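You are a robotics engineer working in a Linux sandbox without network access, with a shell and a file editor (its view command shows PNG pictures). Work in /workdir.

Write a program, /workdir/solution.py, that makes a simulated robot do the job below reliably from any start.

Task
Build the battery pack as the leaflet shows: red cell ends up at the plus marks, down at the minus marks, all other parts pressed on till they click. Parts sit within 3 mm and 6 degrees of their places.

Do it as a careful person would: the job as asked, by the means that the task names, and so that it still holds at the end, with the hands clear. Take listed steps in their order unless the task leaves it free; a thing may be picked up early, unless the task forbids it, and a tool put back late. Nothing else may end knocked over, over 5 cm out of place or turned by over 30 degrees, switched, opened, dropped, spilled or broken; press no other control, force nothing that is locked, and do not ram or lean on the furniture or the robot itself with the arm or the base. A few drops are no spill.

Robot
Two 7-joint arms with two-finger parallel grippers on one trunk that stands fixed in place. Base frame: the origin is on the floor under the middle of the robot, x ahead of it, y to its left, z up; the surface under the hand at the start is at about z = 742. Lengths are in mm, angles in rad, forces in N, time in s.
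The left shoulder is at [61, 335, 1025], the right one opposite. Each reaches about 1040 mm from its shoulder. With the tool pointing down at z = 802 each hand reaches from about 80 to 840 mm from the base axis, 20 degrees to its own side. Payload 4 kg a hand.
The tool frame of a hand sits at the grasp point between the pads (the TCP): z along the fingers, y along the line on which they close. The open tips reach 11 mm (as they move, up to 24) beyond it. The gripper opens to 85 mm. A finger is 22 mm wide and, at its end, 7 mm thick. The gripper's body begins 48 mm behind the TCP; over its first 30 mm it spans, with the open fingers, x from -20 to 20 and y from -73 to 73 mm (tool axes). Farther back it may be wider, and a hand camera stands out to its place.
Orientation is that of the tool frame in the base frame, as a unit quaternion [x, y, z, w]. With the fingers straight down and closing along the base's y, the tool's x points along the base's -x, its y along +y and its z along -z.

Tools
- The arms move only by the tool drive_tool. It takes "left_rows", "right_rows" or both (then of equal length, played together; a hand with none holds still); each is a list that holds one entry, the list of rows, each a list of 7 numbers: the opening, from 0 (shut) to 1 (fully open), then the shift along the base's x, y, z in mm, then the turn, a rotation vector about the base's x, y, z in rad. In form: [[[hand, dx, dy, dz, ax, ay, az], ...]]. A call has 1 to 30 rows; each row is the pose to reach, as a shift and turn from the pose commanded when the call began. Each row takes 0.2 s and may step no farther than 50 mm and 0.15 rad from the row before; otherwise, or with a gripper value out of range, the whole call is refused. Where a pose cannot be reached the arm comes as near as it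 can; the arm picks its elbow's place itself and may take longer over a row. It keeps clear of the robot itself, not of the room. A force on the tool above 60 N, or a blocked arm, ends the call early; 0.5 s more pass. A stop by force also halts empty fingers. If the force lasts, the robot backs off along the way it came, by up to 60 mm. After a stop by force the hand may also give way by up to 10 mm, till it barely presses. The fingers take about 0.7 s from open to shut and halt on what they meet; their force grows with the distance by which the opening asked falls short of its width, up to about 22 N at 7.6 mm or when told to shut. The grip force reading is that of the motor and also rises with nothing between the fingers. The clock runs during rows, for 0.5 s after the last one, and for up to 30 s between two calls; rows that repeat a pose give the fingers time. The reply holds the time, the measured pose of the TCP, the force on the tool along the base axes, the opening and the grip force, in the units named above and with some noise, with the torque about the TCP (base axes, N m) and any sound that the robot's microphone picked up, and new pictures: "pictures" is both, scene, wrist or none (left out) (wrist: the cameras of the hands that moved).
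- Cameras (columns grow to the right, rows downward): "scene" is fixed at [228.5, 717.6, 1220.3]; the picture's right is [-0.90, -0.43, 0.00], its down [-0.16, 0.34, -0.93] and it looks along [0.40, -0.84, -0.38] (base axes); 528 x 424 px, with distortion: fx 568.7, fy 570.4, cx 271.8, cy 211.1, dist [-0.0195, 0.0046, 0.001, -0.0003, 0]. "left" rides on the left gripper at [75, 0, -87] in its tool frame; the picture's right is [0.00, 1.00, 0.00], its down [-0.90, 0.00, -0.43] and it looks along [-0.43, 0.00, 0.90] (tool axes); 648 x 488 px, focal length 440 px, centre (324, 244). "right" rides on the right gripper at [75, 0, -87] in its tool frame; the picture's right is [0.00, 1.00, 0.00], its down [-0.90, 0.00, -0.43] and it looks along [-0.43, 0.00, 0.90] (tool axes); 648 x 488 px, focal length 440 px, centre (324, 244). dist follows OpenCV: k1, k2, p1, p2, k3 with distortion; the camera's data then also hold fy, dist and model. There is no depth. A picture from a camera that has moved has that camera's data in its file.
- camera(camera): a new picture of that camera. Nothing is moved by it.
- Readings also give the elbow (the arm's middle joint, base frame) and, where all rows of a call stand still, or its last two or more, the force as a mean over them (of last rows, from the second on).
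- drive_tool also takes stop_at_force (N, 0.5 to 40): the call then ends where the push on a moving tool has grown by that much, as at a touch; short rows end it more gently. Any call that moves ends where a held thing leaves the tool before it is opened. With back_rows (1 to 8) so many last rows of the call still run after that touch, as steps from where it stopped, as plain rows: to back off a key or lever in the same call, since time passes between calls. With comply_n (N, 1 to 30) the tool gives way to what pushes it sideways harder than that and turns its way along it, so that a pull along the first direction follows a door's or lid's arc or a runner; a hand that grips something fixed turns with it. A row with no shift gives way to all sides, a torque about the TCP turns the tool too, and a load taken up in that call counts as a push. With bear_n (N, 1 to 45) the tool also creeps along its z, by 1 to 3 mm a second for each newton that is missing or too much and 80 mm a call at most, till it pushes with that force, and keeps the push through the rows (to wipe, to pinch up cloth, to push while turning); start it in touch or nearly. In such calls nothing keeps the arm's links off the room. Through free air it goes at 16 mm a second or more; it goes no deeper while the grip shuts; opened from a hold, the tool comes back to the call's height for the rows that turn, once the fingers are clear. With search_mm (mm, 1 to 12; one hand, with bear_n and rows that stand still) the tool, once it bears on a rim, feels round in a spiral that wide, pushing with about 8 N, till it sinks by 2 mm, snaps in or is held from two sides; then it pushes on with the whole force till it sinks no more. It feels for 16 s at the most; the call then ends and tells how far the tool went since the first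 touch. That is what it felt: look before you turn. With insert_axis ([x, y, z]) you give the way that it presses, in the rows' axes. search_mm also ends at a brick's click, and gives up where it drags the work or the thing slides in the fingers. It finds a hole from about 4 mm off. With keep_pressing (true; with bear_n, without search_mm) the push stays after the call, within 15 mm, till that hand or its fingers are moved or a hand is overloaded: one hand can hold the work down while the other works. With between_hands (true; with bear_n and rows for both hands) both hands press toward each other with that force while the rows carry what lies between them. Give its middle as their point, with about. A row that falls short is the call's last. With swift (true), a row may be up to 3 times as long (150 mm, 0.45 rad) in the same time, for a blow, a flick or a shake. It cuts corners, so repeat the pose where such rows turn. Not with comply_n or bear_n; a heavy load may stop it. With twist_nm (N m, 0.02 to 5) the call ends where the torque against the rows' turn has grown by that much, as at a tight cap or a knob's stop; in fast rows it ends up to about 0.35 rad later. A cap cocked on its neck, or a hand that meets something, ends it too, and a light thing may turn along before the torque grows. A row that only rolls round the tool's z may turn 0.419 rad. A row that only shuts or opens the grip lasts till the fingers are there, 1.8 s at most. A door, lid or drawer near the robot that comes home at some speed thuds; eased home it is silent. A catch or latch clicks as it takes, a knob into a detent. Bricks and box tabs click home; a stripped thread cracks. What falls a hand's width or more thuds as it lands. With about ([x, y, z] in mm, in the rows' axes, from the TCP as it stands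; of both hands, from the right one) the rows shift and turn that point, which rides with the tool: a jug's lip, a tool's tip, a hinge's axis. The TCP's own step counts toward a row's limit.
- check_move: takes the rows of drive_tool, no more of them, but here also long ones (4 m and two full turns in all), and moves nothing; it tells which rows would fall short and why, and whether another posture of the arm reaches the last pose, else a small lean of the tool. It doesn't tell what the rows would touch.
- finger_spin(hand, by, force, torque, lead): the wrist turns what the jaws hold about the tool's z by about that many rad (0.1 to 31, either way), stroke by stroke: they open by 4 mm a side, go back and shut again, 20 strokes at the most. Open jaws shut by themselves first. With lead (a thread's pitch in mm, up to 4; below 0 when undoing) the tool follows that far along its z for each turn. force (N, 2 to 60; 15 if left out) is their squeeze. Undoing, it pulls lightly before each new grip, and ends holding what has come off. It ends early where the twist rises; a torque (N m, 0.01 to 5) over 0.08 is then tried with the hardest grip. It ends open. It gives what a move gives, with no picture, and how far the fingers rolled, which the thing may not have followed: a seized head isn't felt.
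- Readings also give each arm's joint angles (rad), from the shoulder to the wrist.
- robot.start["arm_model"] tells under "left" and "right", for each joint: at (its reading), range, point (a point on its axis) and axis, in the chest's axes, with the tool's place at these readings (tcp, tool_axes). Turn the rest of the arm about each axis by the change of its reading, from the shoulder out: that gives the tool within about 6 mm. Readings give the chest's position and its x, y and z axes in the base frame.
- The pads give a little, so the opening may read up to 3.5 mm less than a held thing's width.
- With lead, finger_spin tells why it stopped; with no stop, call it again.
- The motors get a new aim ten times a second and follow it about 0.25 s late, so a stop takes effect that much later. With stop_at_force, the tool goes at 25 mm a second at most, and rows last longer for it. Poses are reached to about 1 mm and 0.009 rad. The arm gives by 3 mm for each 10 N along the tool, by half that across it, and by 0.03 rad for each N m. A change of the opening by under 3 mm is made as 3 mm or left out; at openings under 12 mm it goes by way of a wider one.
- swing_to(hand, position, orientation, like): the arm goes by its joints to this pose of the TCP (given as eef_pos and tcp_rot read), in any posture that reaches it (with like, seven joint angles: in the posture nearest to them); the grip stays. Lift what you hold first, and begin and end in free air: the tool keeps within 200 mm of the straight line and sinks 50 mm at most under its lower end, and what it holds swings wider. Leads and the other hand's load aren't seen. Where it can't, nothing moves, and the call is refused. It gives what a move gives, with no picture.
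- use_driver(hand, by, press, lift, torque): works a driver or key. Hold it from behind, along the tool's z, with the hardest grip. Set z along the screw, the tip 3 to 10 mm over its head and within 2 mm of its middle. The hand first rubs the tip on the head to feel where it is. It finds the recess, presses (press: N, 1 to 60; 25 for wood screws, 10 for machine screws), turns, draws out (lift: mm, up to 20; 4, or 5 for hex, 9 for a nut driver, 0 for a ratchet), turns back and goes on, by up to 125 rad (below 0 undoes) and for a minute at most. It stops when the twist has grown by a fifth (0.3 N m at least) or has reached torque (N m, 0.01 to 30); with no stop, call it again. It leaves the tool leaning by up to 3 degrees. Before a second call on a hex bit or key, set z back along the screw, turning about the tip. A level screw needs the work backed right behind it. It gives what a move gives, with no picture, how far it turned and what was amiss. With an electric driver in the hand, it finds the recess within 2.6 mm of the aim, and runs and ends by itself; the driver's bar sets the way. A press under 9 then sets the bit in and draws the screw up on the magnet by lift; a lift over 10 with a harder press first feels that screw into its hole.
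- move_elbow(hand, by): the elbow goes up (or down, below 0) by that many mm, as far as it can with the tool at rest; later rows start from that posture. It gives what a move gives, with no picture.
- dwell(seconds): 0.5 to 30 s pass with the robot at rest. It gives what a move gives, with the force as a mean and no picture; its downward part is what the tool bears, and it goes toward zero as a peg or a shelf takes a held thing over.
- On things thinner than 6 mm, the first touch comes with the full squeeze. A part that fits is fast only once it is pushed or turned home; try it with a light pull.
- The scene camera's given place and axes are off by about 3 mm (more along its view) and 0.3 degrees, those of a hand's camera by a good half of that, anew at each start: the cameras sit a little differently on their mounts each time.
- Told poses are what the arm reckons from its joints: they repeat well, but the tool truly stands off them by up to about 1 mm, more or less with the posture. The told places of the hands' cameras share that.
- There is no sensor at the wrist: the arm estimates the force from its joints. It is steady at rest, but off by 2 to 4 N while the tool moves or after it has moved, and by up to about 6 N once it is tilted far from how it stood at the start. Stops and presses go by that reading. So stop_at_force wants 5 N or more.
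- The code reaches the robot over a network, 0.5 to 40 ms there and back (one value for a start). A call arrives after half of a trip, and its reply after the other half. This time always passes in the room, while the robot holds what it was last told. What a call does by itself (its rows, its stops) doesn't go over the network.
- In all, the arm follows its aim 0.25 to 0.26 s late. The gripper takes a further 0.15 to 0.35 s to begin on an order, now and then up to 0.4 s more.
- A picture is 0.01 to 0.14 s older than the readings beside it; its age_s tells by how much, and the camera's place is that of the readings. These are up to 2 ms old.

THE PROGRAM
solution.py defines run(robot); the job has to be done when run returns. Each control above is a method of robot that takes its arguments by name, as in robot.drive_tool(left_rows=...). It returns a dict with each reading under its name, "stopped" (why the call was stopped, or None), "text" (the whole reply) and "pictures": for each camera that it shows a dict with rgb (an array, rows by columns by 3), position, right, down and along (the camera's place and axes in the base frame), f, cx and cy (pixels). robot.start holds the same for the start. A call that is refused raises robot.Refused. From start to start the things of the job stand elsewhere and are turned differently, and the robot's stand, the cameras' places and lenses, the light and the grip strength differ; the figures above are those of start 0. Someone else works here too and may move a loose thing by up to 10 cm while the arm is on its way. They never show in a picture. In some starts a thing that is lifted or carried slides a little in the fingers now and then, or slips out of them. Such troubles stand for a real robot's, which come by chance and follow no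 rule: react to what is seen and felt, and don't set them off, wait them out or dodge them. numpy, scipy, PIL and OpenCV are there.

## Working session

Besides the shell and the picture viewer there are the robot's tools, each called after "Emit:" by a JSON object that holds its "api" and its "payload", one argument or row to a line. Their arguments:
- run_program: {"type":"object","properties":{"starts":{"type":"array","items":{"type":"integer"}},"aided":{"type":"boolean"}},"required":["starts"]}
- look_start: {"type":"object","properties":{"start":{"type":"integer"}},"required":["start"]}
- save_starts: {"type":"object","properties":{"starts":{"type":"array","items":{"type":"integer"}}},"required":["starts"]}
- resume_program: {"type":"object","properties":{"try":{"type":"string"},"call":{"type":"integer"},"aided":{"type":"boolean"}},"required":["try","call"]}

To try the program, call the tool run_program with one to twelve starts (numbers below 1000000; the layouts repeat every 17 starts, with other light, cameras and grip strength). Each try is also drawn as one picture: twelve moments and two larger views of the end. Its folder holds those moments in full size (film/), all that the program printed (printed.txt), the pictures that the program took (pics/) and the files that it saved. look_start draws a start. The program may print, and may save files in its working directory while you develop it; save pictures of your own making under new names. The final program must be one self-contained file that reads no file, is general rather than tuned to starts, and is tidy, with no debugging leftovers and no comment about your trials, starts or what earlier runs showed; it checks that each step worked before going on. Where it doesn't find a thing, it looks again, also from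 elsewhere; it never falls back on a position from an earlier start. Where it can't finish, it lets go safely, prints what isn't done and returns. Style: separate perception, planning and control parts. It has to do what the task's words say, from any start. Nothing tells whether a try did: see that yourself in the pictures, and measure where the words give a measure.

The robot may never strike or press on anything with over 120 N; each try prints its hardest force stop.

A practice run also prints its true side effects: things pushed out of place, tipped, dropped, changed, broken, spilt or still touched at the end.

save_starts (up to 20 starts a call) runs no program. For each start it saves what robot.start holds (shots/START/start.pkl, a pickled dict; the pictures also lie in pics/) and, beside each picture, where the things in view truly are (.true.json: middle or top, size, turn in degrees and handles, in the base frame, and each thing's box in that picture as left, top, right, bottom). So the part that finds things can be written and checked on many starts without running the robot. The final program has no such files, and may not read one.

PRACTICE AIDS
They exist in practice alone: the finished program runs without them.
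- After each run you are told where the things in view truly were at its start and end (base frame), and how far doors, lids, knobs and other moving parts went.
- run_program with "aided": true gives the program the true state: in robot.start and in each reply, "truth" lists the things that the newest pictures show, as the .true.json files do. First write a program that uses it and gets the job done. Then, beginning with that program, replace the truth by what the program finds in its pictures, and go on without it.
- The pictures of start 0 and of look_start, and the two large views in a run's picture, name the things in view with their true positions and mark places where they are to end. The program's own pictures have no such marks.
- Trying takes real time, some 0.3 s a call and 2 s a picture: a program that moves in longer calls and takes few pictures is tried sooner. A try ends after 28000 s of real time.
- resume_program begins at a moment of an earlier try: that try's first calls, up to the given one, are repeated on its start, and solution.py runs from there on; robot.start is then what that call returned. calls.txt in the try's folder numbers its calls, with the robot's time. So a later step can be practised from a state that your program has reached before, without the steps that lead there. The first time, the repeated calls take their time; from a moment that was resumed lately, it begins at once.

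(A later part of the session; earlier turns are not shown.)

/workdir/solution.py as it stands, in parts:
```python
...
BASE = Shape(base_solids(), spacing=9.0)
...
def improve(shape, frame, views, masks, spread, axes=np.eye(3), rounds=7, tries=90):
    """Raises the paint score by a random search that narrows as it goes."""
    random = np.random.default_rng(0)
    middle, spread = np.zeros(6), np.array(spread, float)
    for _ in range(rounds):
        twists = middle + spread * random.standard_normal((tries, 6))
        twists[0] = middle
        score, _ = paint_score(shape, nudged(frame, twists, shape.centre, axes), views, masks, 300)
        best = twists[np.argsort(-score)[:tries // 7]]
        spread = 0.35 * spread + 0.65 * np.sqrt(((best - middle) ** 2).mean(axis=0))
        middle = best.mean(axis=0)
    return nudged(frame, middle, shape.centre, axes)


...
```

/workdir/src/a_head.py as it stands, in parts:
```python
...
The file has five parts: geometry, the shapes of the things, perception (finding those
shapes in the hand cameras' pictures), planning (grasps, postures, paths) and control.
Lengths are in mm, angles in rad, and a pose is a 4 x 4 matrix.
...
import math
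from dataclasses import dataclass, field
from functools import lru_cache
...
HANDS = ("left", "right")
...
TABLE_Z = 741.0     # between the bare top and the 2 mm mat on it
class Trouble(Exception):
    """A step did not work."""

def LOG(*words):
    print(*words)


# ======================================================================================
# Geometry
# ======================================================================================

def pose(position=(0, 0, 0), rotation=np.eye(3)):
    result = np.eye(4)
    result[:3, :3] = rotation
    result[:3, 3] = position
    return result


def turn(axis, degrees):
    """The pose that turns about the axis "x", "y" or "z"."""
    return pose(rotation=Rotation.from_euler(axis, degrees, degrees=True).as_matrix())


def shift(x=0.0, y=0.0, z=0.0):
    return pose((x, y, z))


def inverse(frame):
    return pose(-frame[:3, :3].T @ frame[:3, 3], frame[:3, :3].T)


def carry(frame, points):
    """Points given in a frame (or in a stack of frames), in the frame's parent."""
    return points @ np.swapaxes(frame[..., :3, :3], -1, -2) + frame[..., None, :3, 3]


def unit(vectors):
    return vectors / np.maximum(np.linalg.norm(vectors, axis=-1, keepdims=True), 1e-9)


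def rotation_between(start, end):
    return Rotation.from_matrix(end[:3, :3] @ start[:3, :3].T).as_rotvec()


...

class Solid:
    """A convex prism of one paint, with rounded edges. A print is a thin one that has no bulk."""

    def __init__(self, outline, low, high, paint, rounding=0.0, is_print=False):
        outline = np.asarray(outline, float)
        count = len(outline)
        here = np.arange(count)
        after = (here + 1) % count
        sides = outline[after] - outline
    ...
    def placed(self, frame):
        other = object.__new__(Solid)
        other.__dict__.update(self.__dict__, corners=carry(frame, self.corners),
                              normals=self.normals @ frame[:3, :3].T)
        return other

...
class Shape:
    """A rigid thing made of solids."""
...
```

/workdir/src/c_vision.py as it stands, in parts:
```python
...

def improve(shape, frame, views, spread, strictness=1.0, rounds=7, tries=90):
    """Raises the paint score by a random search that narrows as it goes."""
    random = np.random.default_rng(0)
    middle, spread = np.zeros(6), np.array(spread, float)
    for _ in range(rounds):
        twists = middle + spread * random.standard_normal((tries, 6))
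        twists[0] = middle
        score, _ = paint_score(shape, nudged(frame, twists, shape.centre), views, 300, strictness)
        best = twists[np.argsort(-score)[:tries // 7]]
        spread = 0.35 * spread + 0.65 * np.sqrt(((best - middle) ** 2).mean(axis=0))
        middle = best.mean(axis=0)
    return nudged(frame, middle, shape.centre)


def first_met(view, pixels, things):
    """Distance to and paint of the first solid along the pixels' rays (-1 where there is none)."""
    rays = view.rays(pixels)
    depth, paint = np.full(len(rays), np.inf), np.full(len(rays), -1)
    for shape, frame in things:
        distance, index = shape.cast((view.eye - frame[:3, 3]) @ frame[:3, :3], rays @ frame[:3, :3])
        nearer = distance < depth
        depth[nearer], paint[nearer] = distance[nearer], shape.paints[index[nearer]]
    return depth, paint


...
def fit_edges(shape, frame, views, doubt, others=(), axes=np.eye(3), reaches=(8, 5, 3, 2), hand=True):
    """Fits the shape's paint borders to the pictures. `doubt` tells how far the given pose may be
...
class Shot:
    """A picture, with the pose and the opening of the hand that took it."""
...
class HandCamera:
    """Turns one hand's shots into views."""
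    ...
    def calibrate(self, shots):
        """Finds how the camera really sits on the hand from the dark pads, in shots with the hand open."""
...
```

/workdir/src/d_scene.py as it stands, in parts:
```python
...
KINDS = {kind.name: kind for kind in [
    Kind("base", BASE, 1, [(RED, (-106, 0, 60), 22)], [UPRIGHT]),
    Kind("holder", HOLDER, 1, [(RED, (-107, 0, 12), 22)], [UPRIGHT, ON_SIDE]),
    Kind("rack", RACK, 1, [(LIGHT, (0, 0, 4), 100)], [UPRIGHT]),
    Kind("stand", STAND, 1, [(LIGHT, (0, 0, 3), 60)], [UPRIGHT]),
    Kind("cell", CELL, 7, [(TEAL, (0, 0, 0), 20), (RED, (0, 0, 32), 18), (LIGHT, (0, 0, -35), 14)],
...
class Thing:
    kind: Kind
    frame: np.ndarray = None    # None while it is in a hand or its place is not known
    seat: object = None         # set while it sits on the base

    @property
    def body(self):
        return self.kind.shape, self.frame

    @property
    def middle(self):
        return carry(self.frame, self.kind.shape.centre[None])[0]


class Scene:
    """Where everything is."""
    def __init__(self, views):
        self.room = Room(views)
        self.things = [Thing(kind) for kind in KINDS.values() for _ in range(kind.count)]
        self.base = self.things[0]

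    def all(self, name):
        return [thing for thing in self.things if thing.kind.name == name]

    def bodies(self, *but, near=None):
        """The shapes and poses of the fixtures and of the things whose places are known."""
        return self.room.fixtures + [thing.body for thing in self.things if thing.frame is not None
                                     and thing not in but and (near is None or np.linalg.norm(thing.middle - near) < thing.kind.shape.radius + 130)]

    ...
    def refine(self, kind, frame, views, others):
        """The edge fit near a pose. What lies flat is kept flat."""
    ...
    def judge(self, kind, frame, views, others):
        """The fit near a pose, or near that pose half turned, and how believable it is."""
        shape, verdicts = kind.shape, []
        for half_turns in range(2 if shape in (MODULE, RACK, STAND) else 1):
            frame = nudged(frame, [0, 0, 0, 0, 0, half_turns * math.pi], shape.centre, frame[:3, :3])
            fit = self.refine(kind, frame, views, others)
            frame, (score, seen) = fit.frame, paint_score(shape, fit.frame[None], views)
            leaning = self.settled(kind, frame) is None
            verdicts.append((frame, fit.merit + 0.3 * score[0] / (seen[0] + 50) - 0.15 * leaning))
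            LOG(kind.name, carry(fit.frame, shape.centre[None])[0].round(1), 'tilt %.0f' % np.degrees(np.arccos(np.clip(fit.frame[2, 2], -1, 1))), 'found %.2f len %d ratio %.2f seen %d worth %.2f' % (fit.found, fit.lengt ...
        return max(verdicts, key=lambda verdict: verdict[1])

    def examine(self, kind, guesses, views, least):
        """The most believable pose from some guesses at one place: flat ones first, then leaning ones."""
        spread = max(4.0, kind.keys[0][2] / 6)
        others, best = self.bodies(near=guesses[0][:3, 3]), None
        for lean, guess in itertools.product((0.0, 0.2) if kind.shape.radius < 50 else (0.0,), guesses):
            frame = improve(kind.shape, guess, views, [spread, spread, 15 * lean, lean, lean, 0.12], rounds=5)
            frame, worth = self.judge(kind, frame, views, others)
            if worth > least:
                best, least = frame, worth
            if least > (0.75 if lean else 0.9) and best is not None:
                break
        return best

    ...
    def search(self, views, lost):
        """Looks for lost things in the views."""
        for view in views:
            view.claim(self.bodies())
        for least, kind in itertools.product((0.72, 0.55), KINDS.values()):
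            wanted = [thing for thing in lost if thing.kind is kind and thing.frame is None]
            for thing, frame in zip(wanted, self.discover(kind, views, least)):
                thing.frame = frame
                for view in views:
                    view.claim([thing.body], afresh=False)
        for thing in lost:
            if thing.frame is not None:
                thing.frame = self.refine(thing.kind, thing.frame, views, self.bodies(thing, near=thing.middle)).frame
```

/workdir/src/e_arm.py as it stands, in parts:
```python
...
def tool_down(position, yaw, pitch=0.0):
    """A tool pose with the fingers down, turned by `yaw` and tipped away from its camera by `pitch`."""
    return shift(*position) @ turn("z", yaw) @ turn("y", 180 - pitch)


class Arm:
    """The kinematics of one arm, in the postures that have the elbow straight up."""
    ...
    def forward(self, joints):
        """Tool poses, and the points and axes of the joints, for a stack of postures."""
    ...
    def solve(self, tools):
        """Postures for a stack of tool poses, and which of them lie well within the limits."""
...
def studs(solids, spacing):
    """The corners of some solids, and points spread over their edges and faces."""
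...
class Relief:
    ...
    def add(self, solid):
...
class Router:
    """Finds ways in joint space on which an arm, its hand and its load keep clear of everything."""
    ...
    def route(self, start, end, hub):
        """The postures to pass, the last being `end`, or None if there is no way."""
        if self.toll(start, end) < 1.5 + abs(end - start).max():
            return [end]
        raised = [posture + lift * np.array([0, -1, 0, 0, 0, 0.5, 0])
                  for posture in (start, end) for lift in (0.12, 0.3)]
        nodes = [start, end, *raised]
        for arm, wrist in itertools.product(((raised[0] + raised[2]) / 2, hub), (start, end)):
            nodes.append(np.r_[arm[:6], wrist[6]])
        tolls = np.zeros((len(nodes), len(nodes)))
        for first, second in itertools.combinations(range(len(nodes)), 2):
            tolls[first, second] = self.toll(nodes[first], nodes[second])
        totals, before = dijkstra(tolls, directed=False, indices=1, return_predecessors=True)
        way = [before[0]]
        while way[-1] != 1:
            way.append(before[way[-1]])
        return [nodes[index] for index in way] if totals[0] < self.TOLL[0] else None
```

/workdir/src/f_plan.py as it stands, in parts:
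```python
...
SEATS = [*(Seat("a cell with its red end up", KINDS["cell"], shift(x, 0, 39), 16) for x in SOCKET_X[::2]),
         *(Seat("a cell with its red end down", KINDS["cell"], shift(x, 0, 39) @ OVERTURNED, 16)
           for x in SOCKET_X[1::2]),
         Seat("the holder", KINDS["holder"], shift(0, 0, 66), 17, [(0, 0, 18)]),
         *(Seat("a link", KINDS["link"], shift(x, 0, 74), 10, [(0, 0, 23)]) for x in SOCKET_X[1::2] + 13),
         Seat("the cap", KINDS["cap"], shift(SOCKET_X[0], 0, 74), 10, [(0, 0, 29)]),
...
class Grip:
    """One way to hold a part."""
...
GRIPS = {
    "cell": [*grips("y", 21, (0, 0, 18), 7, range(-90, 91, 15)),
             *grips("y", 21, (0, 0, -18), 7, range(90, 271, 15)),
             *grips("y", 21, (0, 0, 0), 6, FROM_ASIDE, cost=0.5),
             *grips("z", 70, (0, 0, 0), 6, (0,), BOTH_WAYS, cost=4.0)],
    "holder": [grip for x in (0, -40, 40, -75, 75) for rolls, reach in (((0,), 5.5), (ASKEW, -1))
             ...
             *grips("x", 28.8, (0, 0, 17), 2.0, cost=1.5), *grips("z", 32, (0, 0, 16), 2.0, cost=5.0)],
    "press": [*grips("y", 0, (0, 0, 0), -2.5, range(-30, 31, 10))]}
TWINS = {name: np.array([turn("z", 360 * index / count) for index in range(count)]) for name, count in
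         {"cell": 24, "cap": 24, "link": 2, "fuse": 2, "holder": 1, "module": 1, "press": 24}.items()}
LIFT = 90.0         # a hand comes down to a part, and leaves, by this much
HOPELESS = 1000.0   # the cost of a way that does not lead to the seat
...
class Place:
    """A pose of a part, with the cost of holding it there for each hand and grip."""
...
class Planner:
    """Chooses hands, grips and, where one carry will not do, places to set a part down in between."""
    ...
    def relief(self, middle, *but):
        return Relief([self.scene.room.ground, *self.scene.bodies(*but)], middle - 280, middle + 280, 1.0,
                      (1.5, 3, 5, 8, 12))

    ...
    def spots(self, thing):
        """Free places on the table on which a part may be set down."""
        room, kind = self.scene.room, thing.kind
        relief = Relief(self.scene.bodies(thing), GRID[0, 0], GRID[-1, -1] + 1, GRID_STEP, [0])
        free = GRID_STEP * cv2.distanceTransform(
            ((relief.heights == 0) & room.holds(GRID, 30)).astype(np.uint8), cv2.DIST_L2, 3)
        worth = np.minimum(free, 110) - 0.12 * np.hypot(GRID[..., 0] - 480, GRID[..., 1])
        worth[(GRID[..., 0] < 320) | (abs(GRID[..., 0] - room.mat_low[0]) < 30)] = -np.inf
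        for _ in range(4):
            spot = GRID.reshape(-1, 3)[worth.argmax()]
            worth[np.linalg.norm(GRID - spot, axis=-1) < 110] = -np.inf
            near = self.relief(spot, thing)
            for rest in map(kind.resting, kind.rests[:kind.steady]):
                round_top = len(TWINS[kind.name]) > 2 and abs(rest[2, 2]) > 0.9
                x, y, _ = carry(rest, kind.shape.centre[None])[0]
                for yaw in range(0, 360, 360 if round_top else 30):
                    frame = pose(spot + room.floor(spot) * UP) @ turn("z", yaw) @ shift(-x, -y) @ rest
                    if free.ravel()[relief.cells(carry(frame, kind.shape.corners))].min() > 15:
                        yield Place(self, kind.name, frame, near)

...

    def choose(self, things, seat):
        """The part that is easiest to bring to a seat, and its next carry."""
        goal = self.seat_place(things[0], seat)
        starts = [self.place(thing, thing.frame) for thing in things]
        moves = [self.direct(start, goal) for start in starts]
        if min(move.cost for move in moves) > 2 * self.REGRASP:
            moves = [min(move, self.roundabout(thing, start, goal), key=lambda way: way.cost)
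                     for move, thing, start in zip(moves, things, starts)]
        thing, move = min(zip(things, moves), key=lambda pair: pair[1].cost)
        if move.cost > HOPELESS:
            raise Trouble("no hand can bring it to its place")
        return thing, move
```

```bash
cd /workdir && cat > src/g_rig.py <<'EOF'


# ======================================================================================
# Control: the robot's basic moves
# ======================================================================================

class Rig:
    """The robot, moved by absolute poses."""

    def __init__(self, robot):
        self.robot, self.reading = robot, dict(robot.start)
        self.aim = {hand: self.tool(hand) for hand in HANDS}
        self.opening = {hand: 1.0 for hand in HANDS}
        self.clicks = 0

    def tool(self, hand):
        return pose(self.reading[hand + "_eef_pos"],
                    Rotation.from_quat(self.reading[hand + "_tcp_rot"]).as_matrix())

    def joints(self, hand):
        return np.array(self.reading[hand + "_joint angles"])

    def width(self, hand):
        return self.reading[hand + "_width"]

    def force(self, hand):
        return np.array(self.reading[hand + "_contact_force"])

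    def call(self, control, **arguments):
        """Returns why the call was stopped, or None."""
        try:
            reply = control(**arguments)
        except self.robot.Refused as refusal:
            raise Trouble(f"the robot refused a move: {refusal}") from None
        self.reading.update(reply)
        self.clicks += "click" in reply["text"].lower()
        LOG('   ', control.__name__, reply['time_s'], reply['stopped'] or '', [l for l in reply['text'].split('\n') if ':' not in l or not l.startswith(('left', 'right', 'chest', 'time', 'stopped'))])
        return reply["stopped"]

    def drive(self, hand, *goals, width=None, step=45.0, **options):
        """Goes through some poses by straight lines. Returns why it stopped, or None."""
        if width is not None:
            self.opening[hand] = 0.0 if width <= 0 else min((width + 1.2) / 88, 1.0)
        start, rows = self.aim[hand], [np.zeros(6)]
        for goal in goals or [start]:
            way = np.r_[(goal - start)[:3, 3], rotation_between(start, goal)]
            count = max(np.linalg.norm((way - rows[-1])[:3]) / step, np.linalg.norm((way - rows[-1])[3:]) / 0.1, 1)
            rows.extend(np.linspace(rows[-1], way, math.ceil(count) + 1)[1:])
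        stopped = self.call(self.robot.drive_tool, **options,
                            **{hand + "_rows": [[[self.opening[hand], *row.tolist()] for row in rows[1:]]]})
        if not stopped:
            self.aim[hand] = goal
        elif "on the row's line" in stopped:
            along = unit((rows[-1] - rows[-2])[:3])
            self.aim[hand] = shift(*along * (along @ (self.tool(hand) - goal)[:3, 3])) @ goal
        else:
            self.aim[hand] = self.tool(hand)
        return stopped

    def swing(self, hand, goal, joints):
        """Goes by the joints to a pose. Returns why it stopped, or None."""
        stopped = self.call(self.robot.swing_to, hand=hand, position=goal[:3, 3].tolist(), like=joints.tolist(),
                            orientation=Rotation.from_matrix(goal[:3, :3]).as_quat().tolist())
        self.aim[hand] = self.tool(hand) if stopped else goal
        return stopped

    def shot(self, hand):
        return Shot(self.robot.camera(camera=hand)["pictures"][hand], self.tool(hand), self.width(hand))
EOF
cat > src/h_build.py <<'EOF'


# ======================================================================================
# Control: the job
# ======================================================================================

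PARK = {"left": tool_down((290, 330, 1100), 70), "right": tool_down((290, -330, 1100), -70)}
HUB = {"left": tool_down((420, 170, 1050), 70), "right": tool_down((420, -170, 1050), -70)}
SURVEY = [("left", (480, 170, 1080), 40), ("left", (630, 70, 1070), 35), ("left", (400, -20, 1080), 90),
          ("right", (400, -80, 1080), -90), ("right", (500, -250, 1080), -80),
          ("right", (670, -290, 1070), -40), ("right", (610, -70, 1070), -25)]
WIDE_OPEN = 86.0
TOUCH = 8.0         # the force that ends a move where nothing should be in the way


@dataclass
class Load:
    """A part in a hand."""
    thing: Thing
    hand: str
    grip: Grip
    frame: np.ndarray       # in the tool's frame


class Builder:
    """Looks, plans and moves, one part after the other."""

    def __init__(self, robot):
        self.rig = Rig(robot)
        self.arms = {hand: Arm(robot.start, hand) for hand in HANDS}
        self.cameras = {hand: HandCamera() for hand in HANDS}
        self.scene = self.planner = self.load = None
        self.away = set(HANDS)      # the hands that are not parked

    # ---- moving ------------------------------------------------------------------

    def posture(self, hand, tool):
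        return self.arms[hand].solve(tool[None])[0][0]

    def move(self, hand, *goals, **options):
        """A straight move that should meet nothing."""
        self.check(self.rig.drive(hand, *goals, **options))

    def check(self, stopped):
        load = self.load
        if load and self.rig.width(load.hand) < load.grip.width - 7:
            self.load = None
            load.thing.lose(self.rig.tool(load.hand) @ load.frame)
            raise Trouble(f"the {load.thing.kind.name} slipped out of the hand")
        if stopped:
            raise Trouble(stopped)

    def swing(self, hand, tool):
        """Goes to a pose in free air on a way that keeps clear of everything known."""
        arm, way = self.arms[hand], [self.posture(hand, tool)]
        if self.scene:
            load = [carry(self.load.frame, studs(self.load.thing.kind.shape.solids, 9.0))
                    for _ in range(bool(self.load and self.load.hand == hand))]
            router = Router(arm, self.scene, round(self.rig.width(hand)), load)
            way = router.route(self.rig.joints(hand), way[0], self.posture(hand, HUB[hand]))
        for goal, joints in zip([*arm.forward(np.array(way))[0][:-1], tool], way):
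            self.check(self.rig.swing(hand, goal, joints))

    def park(self, hand):
        if hand in self.away:
            self.swing(hand, PARK[hand])
            self.away.discard(hand)

    def travel(self, hand, tool):
        """Brings a hand to a pose over the table, with the other one out of its way."""
        self.park(HANDS[hand == HANDS[0]])
        self.away.add(hand)
        self.swing(hand, tool)

    # ---- looking -----------------------------------------------------------------

    def look(self, hand):
        view = self.cameras[hand].view(self.rig.shot(hand))
        KEEP(self, view)
        return view

    def tour(self):
        """Shots of the whole table."""
        for hand, position, yaw in SURVEY:
            self.travel(hand, tool_down(position, yaw))
            yield hand, self.rig.shot(hand)

    def survey(self):
        start = self.rig.robot.start
        shots = [(hand, Shot(start["pictures"][hand], self.rig.tool(hand), self.rig.width(hand))) for hand in HANDS]
        shots += self.tour()
        for hand in HANDS:
            self.cameras[hand].calibrate([shot for owner, shot in shots if owner == hand])
        views = [self.cameras[hand].view(shot) for hand, shot in shots]
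        self.scene = Scene(views)
        self.scene.search(views, self.scene.things)
        self.planner = Planner(self.arms, self.scene, self.rig.joints)

    def look_round(self, point):
        """Two views of a place, from different sides."""
        views = []
        for hand, tool in self.planner.viewpoints(point):
            self.travel(hand, tool)
            views.append(self.look(hand))
        return views

    def find(self, things):
        """Looks for those of the things whose places are not known: near where they were, then everywhere."""
        for thing in things:
            if thing.frame is None and thing.last_seen is not None:
                self.scene.search(self.look_round(thing.last_seen), [thing])
        lost = [thing for thing in things if thing.frame is None]
        if lost:
            self.scene.search([self.cameras[hand].view(shot) for hand, shot in self.tour()], lost)

    def watch_load(self, *anchors):
        """Sees anew, in one picture, how the load sits in the hand and where some things are."""
        load = self.load
        view = self.look(load.hand)
        load.frame = self.scene.in_hand(load.thing.kind, load.frame, view, load.grip.firm)
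        for thing in anchors:
            if not self.scene.track(thing, [view], [(load.thing.kind.shape, view.tool @ load.frame)]):
                self.scene.search([view], [thing])
                raise Trouble(f"the {thing.kind.name} is not where it was")

    # ---- handling ----------------------------------------------------------------

    def take(self, thing, hold):
        hand = hold.hand
        self.travel(hand, shift(z=LIFT) @ hold.tool)
        self.move(hand, width=hold.opening)
        thing.frame, view = hold.frame, self.look(hand)
        if not self.scene.track(thing, [view]) or spread(thing.kind.shape, thing.frame, hold.frame) > 6:
            raise Trouble(f"the {thing.kind.name} is not where it was")
        tool = thing.frame @ hold.grip.tool
        self.move(hand, shift(z=LIFT - 25) @ tool, tool, stop_at_force=TOUCH)
        self.move(hand, width=0)
        LOG('grip', self.rig.width(hand), 'servo', (self.rig.tool(hand) - tool)[:3, 3].round(1), self.rig.force(hand))
        if abs(self.rig.width(hand) - hold.grip.width) > 4:
            self.move(hand, width=hold.opening)
            raise Trouble(f"the fingers missed the {thing.kind.name}")
        error = (inverse(self.rig.tool(hand)) @ tool)[:3, 3] * (1, 0, 1)
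        self.load, thing.frame = Load(thing, hand, hold.grip, shift(*error) @ inverse(hold.grip.tool)), None
        self.move(hand, shift(z=LIFT) @ tool, step=20)

    def tool_for(self, frame, height=0.0):
        """The tool pose that has the load at a height over a pose."""
        return shift(z=height) @ frame @ inverse(self.load.frame)

    def release(self, opening, dodge=0.0):
        load, self.load = self.load, None
        load.thing.frame = self.rig.tool(load.hand) @ load.frame
        self.move(load.hand, width=opening)
        back = self.rig.aim[load.hand] @ shift(z=-dodge)
        self.move(load.hand, back, shift(z=LIFT + self.rig.aim[load.hand][2, 3] - back[2, 3]) @ back, step=20)

    def set_down(self, hold):
        hand = hold.hand
        self.travel(hand, self.tool_for(hold.frame, LIFT))
        self.watch_load()
        self.move(hand, self.tool_for(hold.frame, LIFT - 20), self.tool_for(hold.frame, 8), stop_at_force=TOUCH)
        self.rig.drive(hand, self.tool_for(hold.frame, -3), step=1.0, stop_at_force=5)
        self.check(None)
        LOG('set down', (self.rig.tool(hand) @ self.load.frame - hold.frame)[:3, 3].round(1), self.rig.force(hand))
        self.release(hold.opening)

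    def insert(self, seat, hold):
        """Puts the load into its seat, correcting the aim from pictures till it goes in."""
        hand, base = hold.hand, self.scene.base
        place = inverse(base.frame) @ hold.frame
        dodge = shift(*-seat.dodge * hold.tool[:3, 2] * (1, 1, 0))
        self.travel(hand, dodge @ self.tool_for(hold.frame, LIFT))
        self.watch_load(base)
        over = [self.tool_for(base.frame @ place, height) for height in (LIFT - 3, seat.entry + 7)]
        self.move(hand, dodge @ over[0], dodge @ over[1], over[1], stop_at_force=TOUCH)
        for attempt in range(4):
            self.watch_load(base)
            goal = base.frame @ place
            lag = shift(*(self.rig.aim[hand] @ self.load.frame - self.rig.tool(hand) @ self.load.frame)[:3, 3] * (1, 1, 0))
            self.move(hand, lag @ self.tool_for(goal, seat.entry + 3))
            LOG('lag', lag[:3, 3].round(1), 'now', (inverse(goal) @ self.rig.tool(hand) @ self.load.frame)[:3, 3].round(1), self.rig.force(hand))
            stopped = self.rig.drive(hand, lag @ self.tool_for(goal, -6), step=1.2, stop_at_force=14)
            self.check(None)
            height = (self.rig.tool(hand) @ self.load.frame - goal)[2, 3]
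            LOG('ended', (inverse(goal) @ self.rig.tool(hand) @ self.load.frame)[:3, 3].round(1), self.rig.force(hand), 'clicks', self.rig.clicks)
            if height < seat.entry - 4:
                return self.release(hold.opening, seat.dodge)
            self.move(hand, shift(z=seat.entry + 7 - height) @ self.rig.aim[hand])
        raise Trouble(f"{seat.label} would not go in")

    def press(self, thing, frame, point):
        """Pushes a part home with the shut fingertips."""
        hold = self.planner.pressing(frame @ shift(*point), self.away)
        hand = hold.hand
        self.move(hand, width=0)
        self.travel(hand, shift(z=LIFT) @ hold.tool)
        self.move(hand, shift(z=12) @ hold.tool, stop_at_force=TOUCH)
        for force in (6, 12, 25):
            self.rig.drive(hand, shift(z=-14) @ hold.tool, step=1.0, stop_at_force=force)
            LOG('pressed', force, (self.rig.tool(hand) - hold.tool)[:3, 3].round(1) + (0, 0, 2.5), self.rig.force(hand), 'clicks', self.rig.clicks)
        self.move(hand, shift(z=LIFT) @ hold.tool)

    def fit(self, thing, seat, hold):
        place = inverse(self.scene.base.frame) @ hold.frame
        self.insert(seat, hold)
        for point in seat.presses:
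            self.press(thing, self.scene.base.frame @ place, point)
        hand = next(iter(self.away))
        self.move(hand, width=WIDE_OPEN if seat.presses else None)
        if not self.scene.join(thing, seat, place, [self.look(hand)]):
            raise Trouble(f"{seat.label} does not sit right")

    def recover(self):
        """Raises the hands, and sets down what one of them holds."""
        for hand in self.away:
            rise = min(TABLE_Z + 190 - self.rig.aim[hand][2, 3], LIFT)
            if rise > 10:
                self.rig.drive(hand, shift(z=rise) @ self.rig.aim[hand], step=20)
        if self.load:
            self.set_down(self.planner.aside(self.load))

    def fill(self, seat):
        scene = self.scene
        for _ in range(9):
            try:
                self.find([scene.base, *scene.all(seat.kind.name)])
                thing, move = self.planner.choose(seat)
                LOG('PLAN', seat.label, thing.middle.round(), move.take.hand, 'seats' if move.seats else 'table', round(move.cost, 1))
                self.take(thing, move.take)
                if move.seats:
                    return self.fit(thing, seat, move.leave)
                self.set_down(move.leave)
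            except Trouble as trouble:
                LOG('TROUBLE', trouble)
                self.recover()
        raise Trouble(f"{seat.label} could not be fitted")

    def build(self):
        self.survey()
        for seat in SEATS:
            self.fill(seat)
        for hand in HANDS:
            self.park(hand)


def run(robot):
    builder = Builder(robot)
    try:
        builder.build()
        print("The battery pack is built.")
    except Trouble as trouble:
        print("Not done:", trouble)
EOF
python - <<'EOF'
p='/workdir/src/a_head.py'; s=open(p).read()
s=s.replace("from dataclasses import dataclass, field","from dataclasses import dataclass, replace")
s=s.replace('''def LOG(*words):
    print(*words)
''','''def LOG(*words):
    print(*words)


def KEEP(builder, view, count=[0]):
    import pickle
    count[0] += 1
    LOG('VIEW', count[0])
    pickle.dump({'shot': builder.rig.last_shot, 'mount': {h: c.mount for h, c in builder.cameras.items()}, 'gains': view.gains, 'hand': builder.rig.last_hand,
                 'things': [(t.kind.name, t.frame) for t in builder.scene.things], 'seated': [(t.kind.name, p) for t, p in builder.scene.seated.values()],
                 'room': (builder.scene.room.mat_low, builder.scene.room.mat_high, builder.scene.room.fixtures[2][1]),
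                 'load': builder.load and (builder.load.thing.kind.name, builder.load.frame)}, open('view%03d.pkl' % count[0], 'wb'))
''')
s=s.replace('''class Solid:''','''def spread(shape, first, second):
    """How far a shape's points lie apart, at most, in two poses."""
    return np.linalg.norm(carry(first, shape.corners) - carry(second, shape.corners), axis=1).max()


class Solid:''')
open(p,'w').write(s)

p='/workdir/src/g_rig.py'; s=open(p).read()
s=s.replace('''        return Shot(self.robot.camera(camera=hand)["pictures"][hand], self.tool(hand), self.width(hand))''','''        picture = self.robot.camera(camera=hand)["pictures"][hand]
        LOG(end='') if setattr(self, 'last_shot', (picture, self.tool(hand), self.width(hand))) or setattr(self, 'last_hand', hand) else None
        return Shot(picture, self.tool(hand), self.width(hand))''')
open(p,'w').write(s)

p='/workdir/src/c_vision.py'; s=open(p).read()
s=s.replace("def improve(shape, frame, views, spread, strictness=1.0, rounds=7, tries=90):","def improve(shape, frame, views, scatter, strictness=1.0, rounds=7, tries=90, axes=np.eye(3)):")
old=s[s.index("    middle, spread = np.zeros(6)"):s.index("def first_met")]
new=old.replace("spread","scatter").replace("twists, shape.centre)","twists, shape.centre, axes)").replace("middle, shape.centre)","middle, shape.centre, axes)")
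s=s.replace(old,new); open(p,'w').write(s)

p='/workdir/src/d_scene.py'; s=open(p).read()
s=s.replace("""    seat: object = None         # set while it sits on the base
""","""    last_seen: np.ndarray = None

    def lose(self, frame):
        self.frame, self.last_seen = None, frame[:3, 3]
""")
s=s.replace("""        self.base = self.things[0]
""","""        self.base, self.seated = self.things[0], {}
""")
s=s.replace("spread = max(4.0","scatter = max(4.0").replace("[spread, spread, 15","[scatter, scatter, 15")
s=s.replace("itertools.product((0.72, 0.55), KINDS.values()):","itertools.product((0.72, 0.55), dict.fromkeys(thing.kind for thing in lost)):")
s=s.replace("            LOG(kind.name, carry","            if 0: LOG(kind.name, carry")
s+='''
    def track(self, thing, views, in_front=()):
        """Follows a thing that is about where it was. One that is not there is lost."""
        others = [*self.bodies(thing, near=thing.middle), *in_front]
        fit = self.refine(thing.kind, thing.frame, views, others)
        LOG('track', thing.kind.name, (fit.frame - thing.frame)[:3, 3].round(1), np.degrees(rotation_between(thing.frame, fit.frame)).round(1), 'found %.2f len %d' % (fit.found, fit.length))
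        thing.frame = fit.frame
        if fit.merit < 0.35:
            thing.lose(fit.frame)
        return thing.frame is not None

    def in_hand(self, kind, frame, view, firm):
        """A held part's pose in the tool's frame. The pads leave it free to slide and turn between them."""
        shape, axes, held = kind.shape, view.tool[:3, :3], view.tool @ frame
        doubt = [1.5, 0.3, 1.5, 0.004 if firm else 0.1, 1.5 / shape.radius, 0.004]
        fit = fit_edges(shape, held, [view], doubt, axes=axes, reaches=(14, 7, 4, 2))
        LOG('in hand', kind.name, (inverse(view.tool) @ fit.frame - frame)[:3, 3].round(1), np.degrees(rotation_between(frame, inverse(view.tool) @ fit.frame)).round(1), 'found %.2f len %d' % (fit.found, fit.length))
        return inverse(view.tool) @ fit.frame

    def join(self, thing, seat, place, views):
        """Makes a part one with the base if the views show it at its place there."""
        base, shape = self.base, thing.kind.shape
        thing.frame = base.frame @ place
        if self.track(base, views):
            goal, spin = base.frame @ place, 2.0 / shape.radius
            fit = fit_edges(shape, goal, views, [2, 2, 0.5, spin, spin, spin], [base.body])
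            LOG('join', thing.kind.name, (inverse(goal) @ fit.frame)[:3, 3].round(1), np.degrees(rotation_between(goal, fit.frame)).round(1), 'found %.2f len %d' % (fit.found, fit.length))
            if fit.merit > 0.3 and spread(shape, fit.frame, goal) < 4.5:
                self.things.remove(thing)
                self.seated[seat] = thing, place
                solids = base.kind.shape.solids + [solid.placed(place) for solid in shape.solids]
                base.kind = replace(base.kind, shape=Shape(solids, BASE.spacing))
                return True
        thing.lose(thing.frame)
        return False
'''
open(p,'w').write(s)

p='/workdir/src/e_arm.py'; s=open(p).read()
s=s.replace('''        """The postures to pass, the last being `end`, or None if there is no way."""''','''        """The postures to pass, the last being `end`."""''')
s=s.replace('''        way = [before[0]]
''','''        if totals[0] >= self.TOLL[0]:
            raise Trouble("the arm has no free way")
        way = [before[0]]
''').replace("[nodes[index] for index in way] if totals[0] < self.TOLL[0] else None","[nodes[index] for index in way]")
open(p,'w').write(s)

p='/workdir/src/f_plan.py'; s=open(p).read()
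s=s.replace('''range(-30, 31, 10))]}''','''range(-30, 31, 10))],
    "look": [Grip(turn("z", yaw) @ shift(-45 - 2.4 * pitch, 0, 100 - pitch) @ turn("y", 180 - pitch), 71, 0.0, False)
             for yaw in range(0, 360, 30) for pitch in (-25, 0, 20)]}''')
s=s.replace('''"press": 24}''','''"press": 24, "look": 1}''')
s=s.replace('''    def choose(self, things, seat):
        """The part that is easiest to bring to a seat, and its next carry."""
''','''    def choose(self, seat):
        """The part that is easiest to bring to a seat, and its next carry."""
        things = [thing for thing in self.scene.all(seat.kind.name) if thing.frame is not None]
        if not things or self.scene.base.frame is None:
            raise Trouble(f"{seat.label if self.scene.base.frame is not None else 'the base'} is not to be found")
''')
s+='''
    def aside(self, load):
        """Where to set down what a hand holds."""
        choice = HANDS.index(load.hand) * len(GRIPS[load.thing.kind.name]) + GRIPS[load.thing.kind.name].index(load.grip)
        spot = min(self.spots(load.thing), key=lambda place: place.costs[choice], default=None)
        if spot is None or spot.costs[choice] > HOPELESS:
            raise Trouble("there is no free place on the table")
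        return spot.hold(choice)

    def options(self, name, frame, busy):
        """The ways to press on or look at a point, cheapest first. A hand that is at work is preferred."""
        place = Place(self, name, frame, self.relief(frame[:3, 3]))
        costs = place.costs + np.repeat([2.0 * (hand not in busy) for hand in HANDS], len(place.grips))
        holds = [place.hold(choice) for choice in np.argsort(costs) if np.isfinite(costs[choice])]
        if not holds:
            raise Trouble(f"no hand can {name} there")
        return holds

    def pressing(self, frame, busy):
        return self.options("press", frame, busy)[0]

    def viewpoints(self, point, busy=HANDS):
        """Hands and tool poses for two views of a place on the table, from different sides."""
        first, *rest = self.options("look", shift(*point[:2], TABLE_Z), busy)
        apart = [hold for hold in rest if np.linalg.norm((hold.tool - first.tool) @ (75, 0, -87, 1)) > 130]
        return [(hold.hand, shift(z=LIFT) @ hold.tool) for hold in [first, *apart[:1]]]
'''
open(p,'w').write(s)
EOF
cat > dev/make.sh <<'EOF'
#!/bin/bash
cd /workdir && cat src/[a-h]_*.py > solution.py && python -m py_compile solution.py && wc -l solution.py
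EOF
chmod +x dev/make.sh; dev/make.sh
```

```text
1635 solution.py
```

Emit:
{"api": "run_program", "payload": {
  "starts": [0]
}}

```text
start 0: the program ran to its end; ended at 486 s after 263 calls; force stops 0; side effects: pack holder is still touched; picture: runs/014_start0/film.png
truly, at the start (base frame, mm): battery pack base middle [569.0, -111.0, 783.0], turned -89.0 degrees; teal battery cell middle [371.0, 68.0, 775.0], turned 99.0 degrees; teal battery cell middle [494.0, 126.0, 777.0], turned 106.0 degrees; teal battery cell middle [593.0, 167.0, 781.0], turned -90.0 degrees; teal battery cell middle [633.0, 167.0, 781.0], turned -90.0 degrees; teal battery cell middle [533.0, 215.0, 781.0], turned -90.0 degrees; teal battery cell middle [573.0, 215.0, 781.0], turned -90.0 degrees; teal battery cell middle [716.0, 278.0, 777.0], turned -76.0 degrees; upper cell holder middle [688.0, 10.0, 751.0], turned -89.0 degrees; blue cell link middle [718.0, -418.0, 753.0], turned 19.0 degrees; blue cell link middle [382.0, -297.0, 751.0], turned 46.0 degrees; blue cell link middle [490.0, -195.0, 753.0], turned 97.0 degrees; red terminal cap middle [688.0, -322.0, 756.0], turned 62.0 degrees; green protection module middle [408.0, -89.0, 750.0], turned 169.0 degrees; orange blade fuse middle [617.0, -342.0, 747.0], turned -160.0 degrees; cell rack middle [573.0, 191.0, 752.0], turned 0.0 degrees
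truly, at the end (base frame, mm): battery pack base middle [569.0, -111.0, 783.0], turned -89.0 degrees; teal battery cell middle [570.0, -136.0, 782.0], turned 62.0 degrees; teal battery cell middle [567.0, -32.0, 782.0], turned 151.0 degrees; teal battery cell middle [568.0, -58.0, 782.0], turned -109.0 degrees; teal battery cell middle [570.0, -188.0, 782.0], turned -30.0 degrees; teal battery cell middle [569.0, -110.0, 782.0], turned -136.0 degrees; teal battery cell middle [570.0, -162.0, 782.0], turned -145.0 degrees; teal battery cell middle [569.0, -84.0, 782.0], turned -103.0 degrees; upper cell holder middle [524.0, -49.0, 901.0], turned -81.0 degrees; blue cell link middle [718.0, -418.0, 753.0], turned 19.0 degrees; blue cell link middle [382.0, -297.0, 751.0], turned 46.0 degrees; blue cell link middle [490.0, -195.0, 753.0], turned 97.0 degrees; red terminal cap middle [688.0, -322.0, 756.0], turned 62.0 degrees; green protection module middle [408.0, -89.0, 750.0], turned 169.0 degrees; cell rack middle [573.0, 191.0, 752.0], turned 0.0 degrees; leaflet middle [844.0, -18.0, 875.0], turned -85.0 degrees
der [388.  56. 748.] right seats 4.3
    call 366.9  []
    call 369.9  []
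    call 370.6  []
VIEW 46
track holder [-0.   0.2  1. ] [-0.2 -0.1  0.3] found 0.96 len 1955
    call 374.8  []
    call 376.4  []
grip 31.2 servo [-0.  -0.6  0.3] [0.9 0.8 0. ]
    call 377.9  []
    call 379.8  []
VIEW 47
in hand holder [-0.4 -0.7  0.3] [-0.   0.7  0.1] found 0.73 len 2220
track base [ 0.1 -0.1 -0.4] [-0.2 -0.2  0. ] found 0.00 len 0
TROUBLE the base is not where it was
    call 383.1  []
VIEW 48
in hand holder [0.1 0.2 0.4] [ 0.  -0.1  0.1] found 0.91 len 2220
    call 387.0  []
    call 389.8  []
set down [ 0.1  0.7 -0.9] [ 1.2 -0.2  3.7]
    call 391.3  []
    call 393.0  []
    call 394.9  []
VIEW 49
    call 398.1  []
    call 401.6  []
VIEW 50
PLAN the holder [388.  57. 748.] right seats 4.3
    call 406.1  []
    call 409.0  []
    call 409.7  []
VIEW 51
track holder [-0.1  0.1  0.9] [-0.1  0.1  0.2] found 0.96 len 1980
    call 413.9  []
    call 415.5  []
grip 30.8 servo [ 0.4 -0.3 -0.2] [0.3 0.3 1. ]
    call 417.1  []
    call 419.0  []
VIEW 52
in hand holder [-0.4 -0.7  0.8] [-0.   0.3 -0.3] found 0.78 len 2205
track base [ 0.1 -0.1 -0.6] [-0.2 -0.2  0. ] found 0.00 len 0
TROUBLE the base is not where it was
    call 422.6  []
VIEW 53
in hand holder [-0.1  0.3 -0. ] [ 0.  -0.   0.1] found 0.90 len 2210
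    call 426.5  []
    call 429.2  []
set down [ 0.1  0.7 -0.9] [0.5 0.2 3.2]
    call 430.3  []
    call 432.1  []
    call 433.9  []
VIEW 54
    call 437.1  []
    call 440.6  []
VIEW 55
PLAN the holder [388.  57. 748.] right seats 4.3
    call 445.2  []
    call 448.2  []
    call 449.0  []
VIEW 56
track holder [0.1 0.1 0.9] [-0.3 -0.1 -0.1] found 0.96 len 1975
    call 453.1  []
    call 454.8  []
grip 30.8 servo [-0.1  0.2  0.2] [1.3 0.8 0.2]
    call 456.3  []
    call 458.1 stopped (right hand): the held thing left the tool; the commanded pose is now the measured one []
TROUBLE the holder slipped out of the hand
    call 458.8  []
    call 461.8  []
    call 465.2  []
VIEW 57
    call 468.6  []
    call 472.1  []
VIEW 58
PLAN the holder [523. -50. 751.] right table 33.4
    call 475.5  []
    call 476.8  []
VIEW 59
track holder [ 0.1 -1.2 -0. ] [-0.1  0.   0.1] found 0.61 len 1800
    call 481.1  []
    call 482.7  []
grip 32.0 servo [-0.2 -0.3  0.6] [ 2.2 -1.6  1.6]
    call 484.2  []
TROUBLE the robot refused a move: it found no way there; nothing moved
    call 485.6  []
Not done: the robot refused a move: it found no way there; nothing moved
```

```bash
cd /workdir && cat > dev/log.sh <<'EOF'
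#!/bin/bash
# compact log of a run
grep -v '^    call [0-9.]*  \[\]$' $(ls -d /workdir/runs/$1*)/printed.txt | sed 's/; the commanded pose.*got//; s/the force on the tool changed by as much as was asked/FORCE/; s/  */ /g; s/\[ /[/g; s/ \]/]/g' | awk '/^VIEW/{printf "V%s ",$2; next}{print}'
EOF
chmod +x dev/log.sh; dev/log.sh 014 | head -112
```

```text
PLAN a cell with its red end up [494. 126. 777.] left seats 1.5
V1 track cell [0.1 -0.1 0.] [-0. 0.1 0.4] found 0.82 len 336
grip 20.8 servo [0.2 -0. 0.4] [-2.6 1. 0.2]
V2 in hand cell [-0.6 -0.2 0.4] [-0.3 0.8 0.] found 0.83 len 549
track base [0.4 0.1 -0.2] [0.2 0.1 -0.1] found 0.89 len 2100
V3 in hand cell [0.2 -0. -0.6] [-0.1 0. 0.] found 0.67 len 554
track base [0.1 -0.1 0.6] [0.2 0.1 0.1] found 0.82 len 2715
lag [0.1 0. 0.] now [-0. -0.2 18.8] [-2.1 1.7 -1.1]
ended [-0.3 -0.5 -0.2] [-3.8 3.7 7.1] clicks 0
V4 track base [-0. -0. -0.5] [-0.1 -0.1 -0.] found 0.93 len 2500
join cell [0.1 0.3 0.] [-0.9 0.3 0.1] found 0.96 len 218
PLAN a cell with its red end up [717. 279. 775.] left seats 0.0
V5 track cell [-1.5 0.1 0.1] [-0. -0. 0.2] found 0.76 len 336
grip 20.8 servo [0.1 0. -0.1] [-0.8 2.1 0.]
V6 in hand cell [1.2 -0.4 -1.2] [0. 1. 0.] found 0.65 len 561
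track base [0.6 -0.6 0.] [-0.2 0. 0.] found 0.87 len 2195
V7 in hand cell [0.1 0.2 -0.8] [0.1 -0.4 -0.] found 0.75 len 524
track base [-0.4 0.7 0.7] [-0.1 0. -0.] found 0.84 len 2710
lag [-0.1 0.1 0.] now [-0.3 -0.3 19.3] [-1.7 0.3 -2.8]
ended [-0.2 -0.5 -0.1] [-2.5 3.4 7.8] clicks 0
V8 track base [-0.2 -0. -0.6] [0.2 -0. -0.] found 0.89 len 3010
join cell [0.3 -0.5 0.1] [-0.5 0.2 -0.2] found 0.89 len 277
PLAN a cell with its red end up [370. 72. 777.] right seats 0.3
V9 track cell [0.4 -4.6 -2.] [-9.6 -1.2 -2.3] found 0.70 len 311
TROUBLE the cell is not where it was
PLAN a cell with its red end up [370. 68. 775.] right seats 0.0
V10 track cell [-0.1 0.1 -0.] [-0. -0. 1.5] found 0.67 len 337
grip 20.8 servo [-0.2 -0.3 -0.4] [0.1 1.1 -0.1]
V11 in hand cell [-0.1 -0.4 0.7] [-0.4 0.8 -0.] found 0.80 len 547
track base [-0.8 -0.2 -0.1] [-0.2 0.2 -0.] found 0.83 len 2805
V12 in hand cell [-0.1 -0. -0.3] [-0.2 0. -0.] found 0.78 len 551
track base [-0.2 -0. 0.6] [-0.1 0.2 0.] found 0.84 len 3085
lag [0.2 -0.2 -0.] now [-0.1 -0. 19.] [1.5 0.8 -0.9]
ended [0.4 0.6 -0.6] [-1.5 -0.2 8.] clicks 0
V13 track base [0.2 0.1 -0.5] [-0. -0.3 -0.] found 0.87 len 2990
join cell [-0.3 0.1 0.2] [1.6 0.8 -0.] found 0.90 len 276
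PLAN a cell with its red end up [633. 167. 781.] left seats 3.3
V14 track cell [0.7 -0.6 -0.] [-0. -0. -1.2] found 0.90 len 229
grip 20.8 servo [-0.1 0.3 0.] [-2.3 1. 0.]
V15 in hand cell [0.3 -0.3 0.5] [-0.1 0.5 -0.] found 0.72 len 487
track base [1.1 -0.5 -0.1] [-0.2 -0.1 -0.1] found 0.89 len 1665
V16 in hand cell [0.4 -0.2 -0.7] [-0.1 0.3 -0.] found 0.62 len 481
track base [0.4 -0. -0.] [-0.1 -0. -0.] found 0.88 len 1680
lag [0. 0.3 0.] now [0.2 0.3 18.3] [-1.7 1.7 -2.2]
ended [-0. -0. 0.5] [-2.3 1.8 5.4] clicks 0
V17 track base [-0.5 0.1 0.4] [0.2 0.1 0.1] found 0.88 len 2890
join cell [0.8 -0.1 0.] [0.1 -0.4 0.2] found 0.94 len 238
PLAN a cell with its red end down [592. 166. 781.] left seats 1.2
V18 track cell [0.6 1.2 0.] [-0. 0. 0.5] found 0.85 len 274
grip 21.2 servo [-0.4 -0. 0.] [-2.4 0.6 0.2]
V19 in hand cell [0.9 -0.1 -0.6] [0. 0.3 -0.] found 0.63 len 620
track base [0. 0.6 -0.4] [0.3 0. 0.1] found 0.88 len 2425
V20 in hand cell [-0.1 -0.1 0.1] [-0.1 -0.3 -0.] found 0.47 len 627
track base [-0. -0.1 0.8] [-0.1 0.1 0.] found 0.84 len 3175
lag [-0.2 -0. -0.] now [0.3 -0.7 -19.3] [-0.9 1.5 -0.6]
ended [0.8 -0.2 -0.3] [-3.4 4.1 7.8] clicks 0
V21 track base [-0.2 0.1 -0.7] [0.1 -0.1 0.1] found 0.92 len 3050
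join cell [0.3 -0.1 -0.] [0.1 -0. 0.2] found 0.64 len 240
PLAN a cell with its red end down [533. 214. 781.] left seats 2.0
V22 track cell [0.1 1.6 0.1] [-0. 0. -0.2] found 0.89 len 276
grip 21.2 servo [0.4 -0.1 0.] [-2.8 1. -0.8]
V23 in hand cell [1.3 -0.3 -0.5] [-0.3 0.6 0.] found 0.63 len 619
track base [0. -0.5 -0.2] [-0.2 -0. -0.1] found 0.87 len 2520
V24 in hand cell [-0.1 0.1 -0.1] [-0.1 -0.1 0.] found 0.41 len 678
track base [-0.1 0.3 0.8] [0.1 0.1 -0.] found 0.83 len 3195
lag [-0.1 -0.1 0.] now [0.1 -0. -19.] [-0.4 0.1 -2.2]
ended [0.7 -0.2 -0.5] [-2.9 3.8 7.7] clicks 0
V25 track base [0.2 0. -0.6] [0. -0.1 0.] found 0.88 len 3650
join cell [0.2 0.2 -0.] [-0.1 -0.3 0.1] found 0.56 len 245
PLAN a cell with its red end down [573. 215. 781.] left seats 5.8
V26 track cell [-0.2 0.6 0.] [-0. 0. -0.8] found 0.98 len 245
grip 20.8 servo [0. 0.1 0.2] [-1.3 1.9 -0.7]
V27 in hand cell [0.3 -0.2 1.7] [-0.1 0.1 -0.] found 0.69 len 580
track base [-0.1 -0.5 -0.2] [-0.5 -0.1 -0.1] found 0.86 len 2240
V28 in hand cell [-0.1 -0.1 0.1] [-0.1 0.2 -0.] found 0.79 len 544
track base [0.3 0. -0.1] [-0. 0.1 -0.] found 0.86 len 2005
lag [0.2 -0.2 -0.] now [1.3 -0.4 -19.3] [-0.6 1. -1.3]
ended [1. -0.6 -0.9] [-2.7 1.1 6.4] clicks 0
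V29 track base [-0.1 -0.2 0.3] [0.2 -0. 0.] found 0.88 len 3475
join cell [0.4 -0.2 -0.1] [0.1 0.2 -0.] found 0.95 len 215
PLAN the holder [687. 11. 751.] left seats 5.8
V30 track holder [0.8 -0.9 0.] [-0.1 0.2 -0.1] found 0.92 len 2225
grip 30.8 servo [0. -0.2 0.3] [-2. 1.3 -1.3]
V31 in hand holder [-1. 0.1 3.4] [0. -0.4 -0.1] found 0.61 len 2135
track base [0.1 0.2 -0.6] [0.3 -0.1 0.] found 0.00 len 0
TROUBLE the base is not where it was
V32 in hand holder [-0.5 -0.1 1.7] [-0. 0.7 0.1] found 0.88 len 2120
 call 268.4 stopped in row 4 (left hand): FORCE []
set down [0.8 -0.3 10.5] [-1.7 0.9 0.1]
V33 V34 PLAN the holder [493. 20. 762.] right seats 4.3
V35 track holder [-2.4 -1.8 0.6] [-3.3 -3.3 0.1] found 0.87 len 1985
TROUBLE the holder is not where it was
PLAN the holder [490. 18. 762.] right seats 4.1
V36 track holder [0.2 -0.2 -0.5] [-0.2 -1. 0.1] found 0.91 len 1920
grip 32.4 servo [-0.3 0.1 -0.1] [-0.2 -0.5 0.3]
V37 in hand holder [-0.3 -1.1 0.6] [-0.1 -0.1 0.] found 0.71 len 2200
track base [0.1 -0.1 -0.5] [-0.1 -0.2 -0.] found 0.00 len 0
TROUBLE the base is not where it was
V38 in hand holder [0.3 -0.1 -0.1] [-0. -0. 0.] found 0.78 len 2195
 call 311.7 stopped in row 11 (right hand): FORCE []
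set down [0.2 -0.2 0.8] [0.4 0.2 1.5]
V39 V40 PLAN the holder [388. 56. 750.] right seats 4.3
V41 track holder [0.1 0.6 -0.8] [-0.1 0.1 0.] found 0.97 len 1930
grip 30.8 servo [-0.1 -0.7 0.2] [0. 1. 0.]
V42 in hand holder [-0.3 -0.5 0.2] [-0. 0.4 -0.2] found 0.76 len 2220
track base [0.2 0.1 -0.8] [0.1 -0.3 -0.] found 0.00 len 0
TROUBLE the base is not where it was
V43 in hand holder [-0.1 0.1 0.7] [0. -0.1 0.1] found 0.92 len 2215
set down [0.3 0.4 -1.] [1.8 0.7 4.]
V44 V45 PLAN the holder [388. 56. 748.] right seats 4.3
V46 track holder [-0. 0.2 1.] [-0.2 -0.1 0.3] found 0.96 len 1955
grip 31.2 servo [-0. -0.6 0.3] [0.9 0.8 0.]
```

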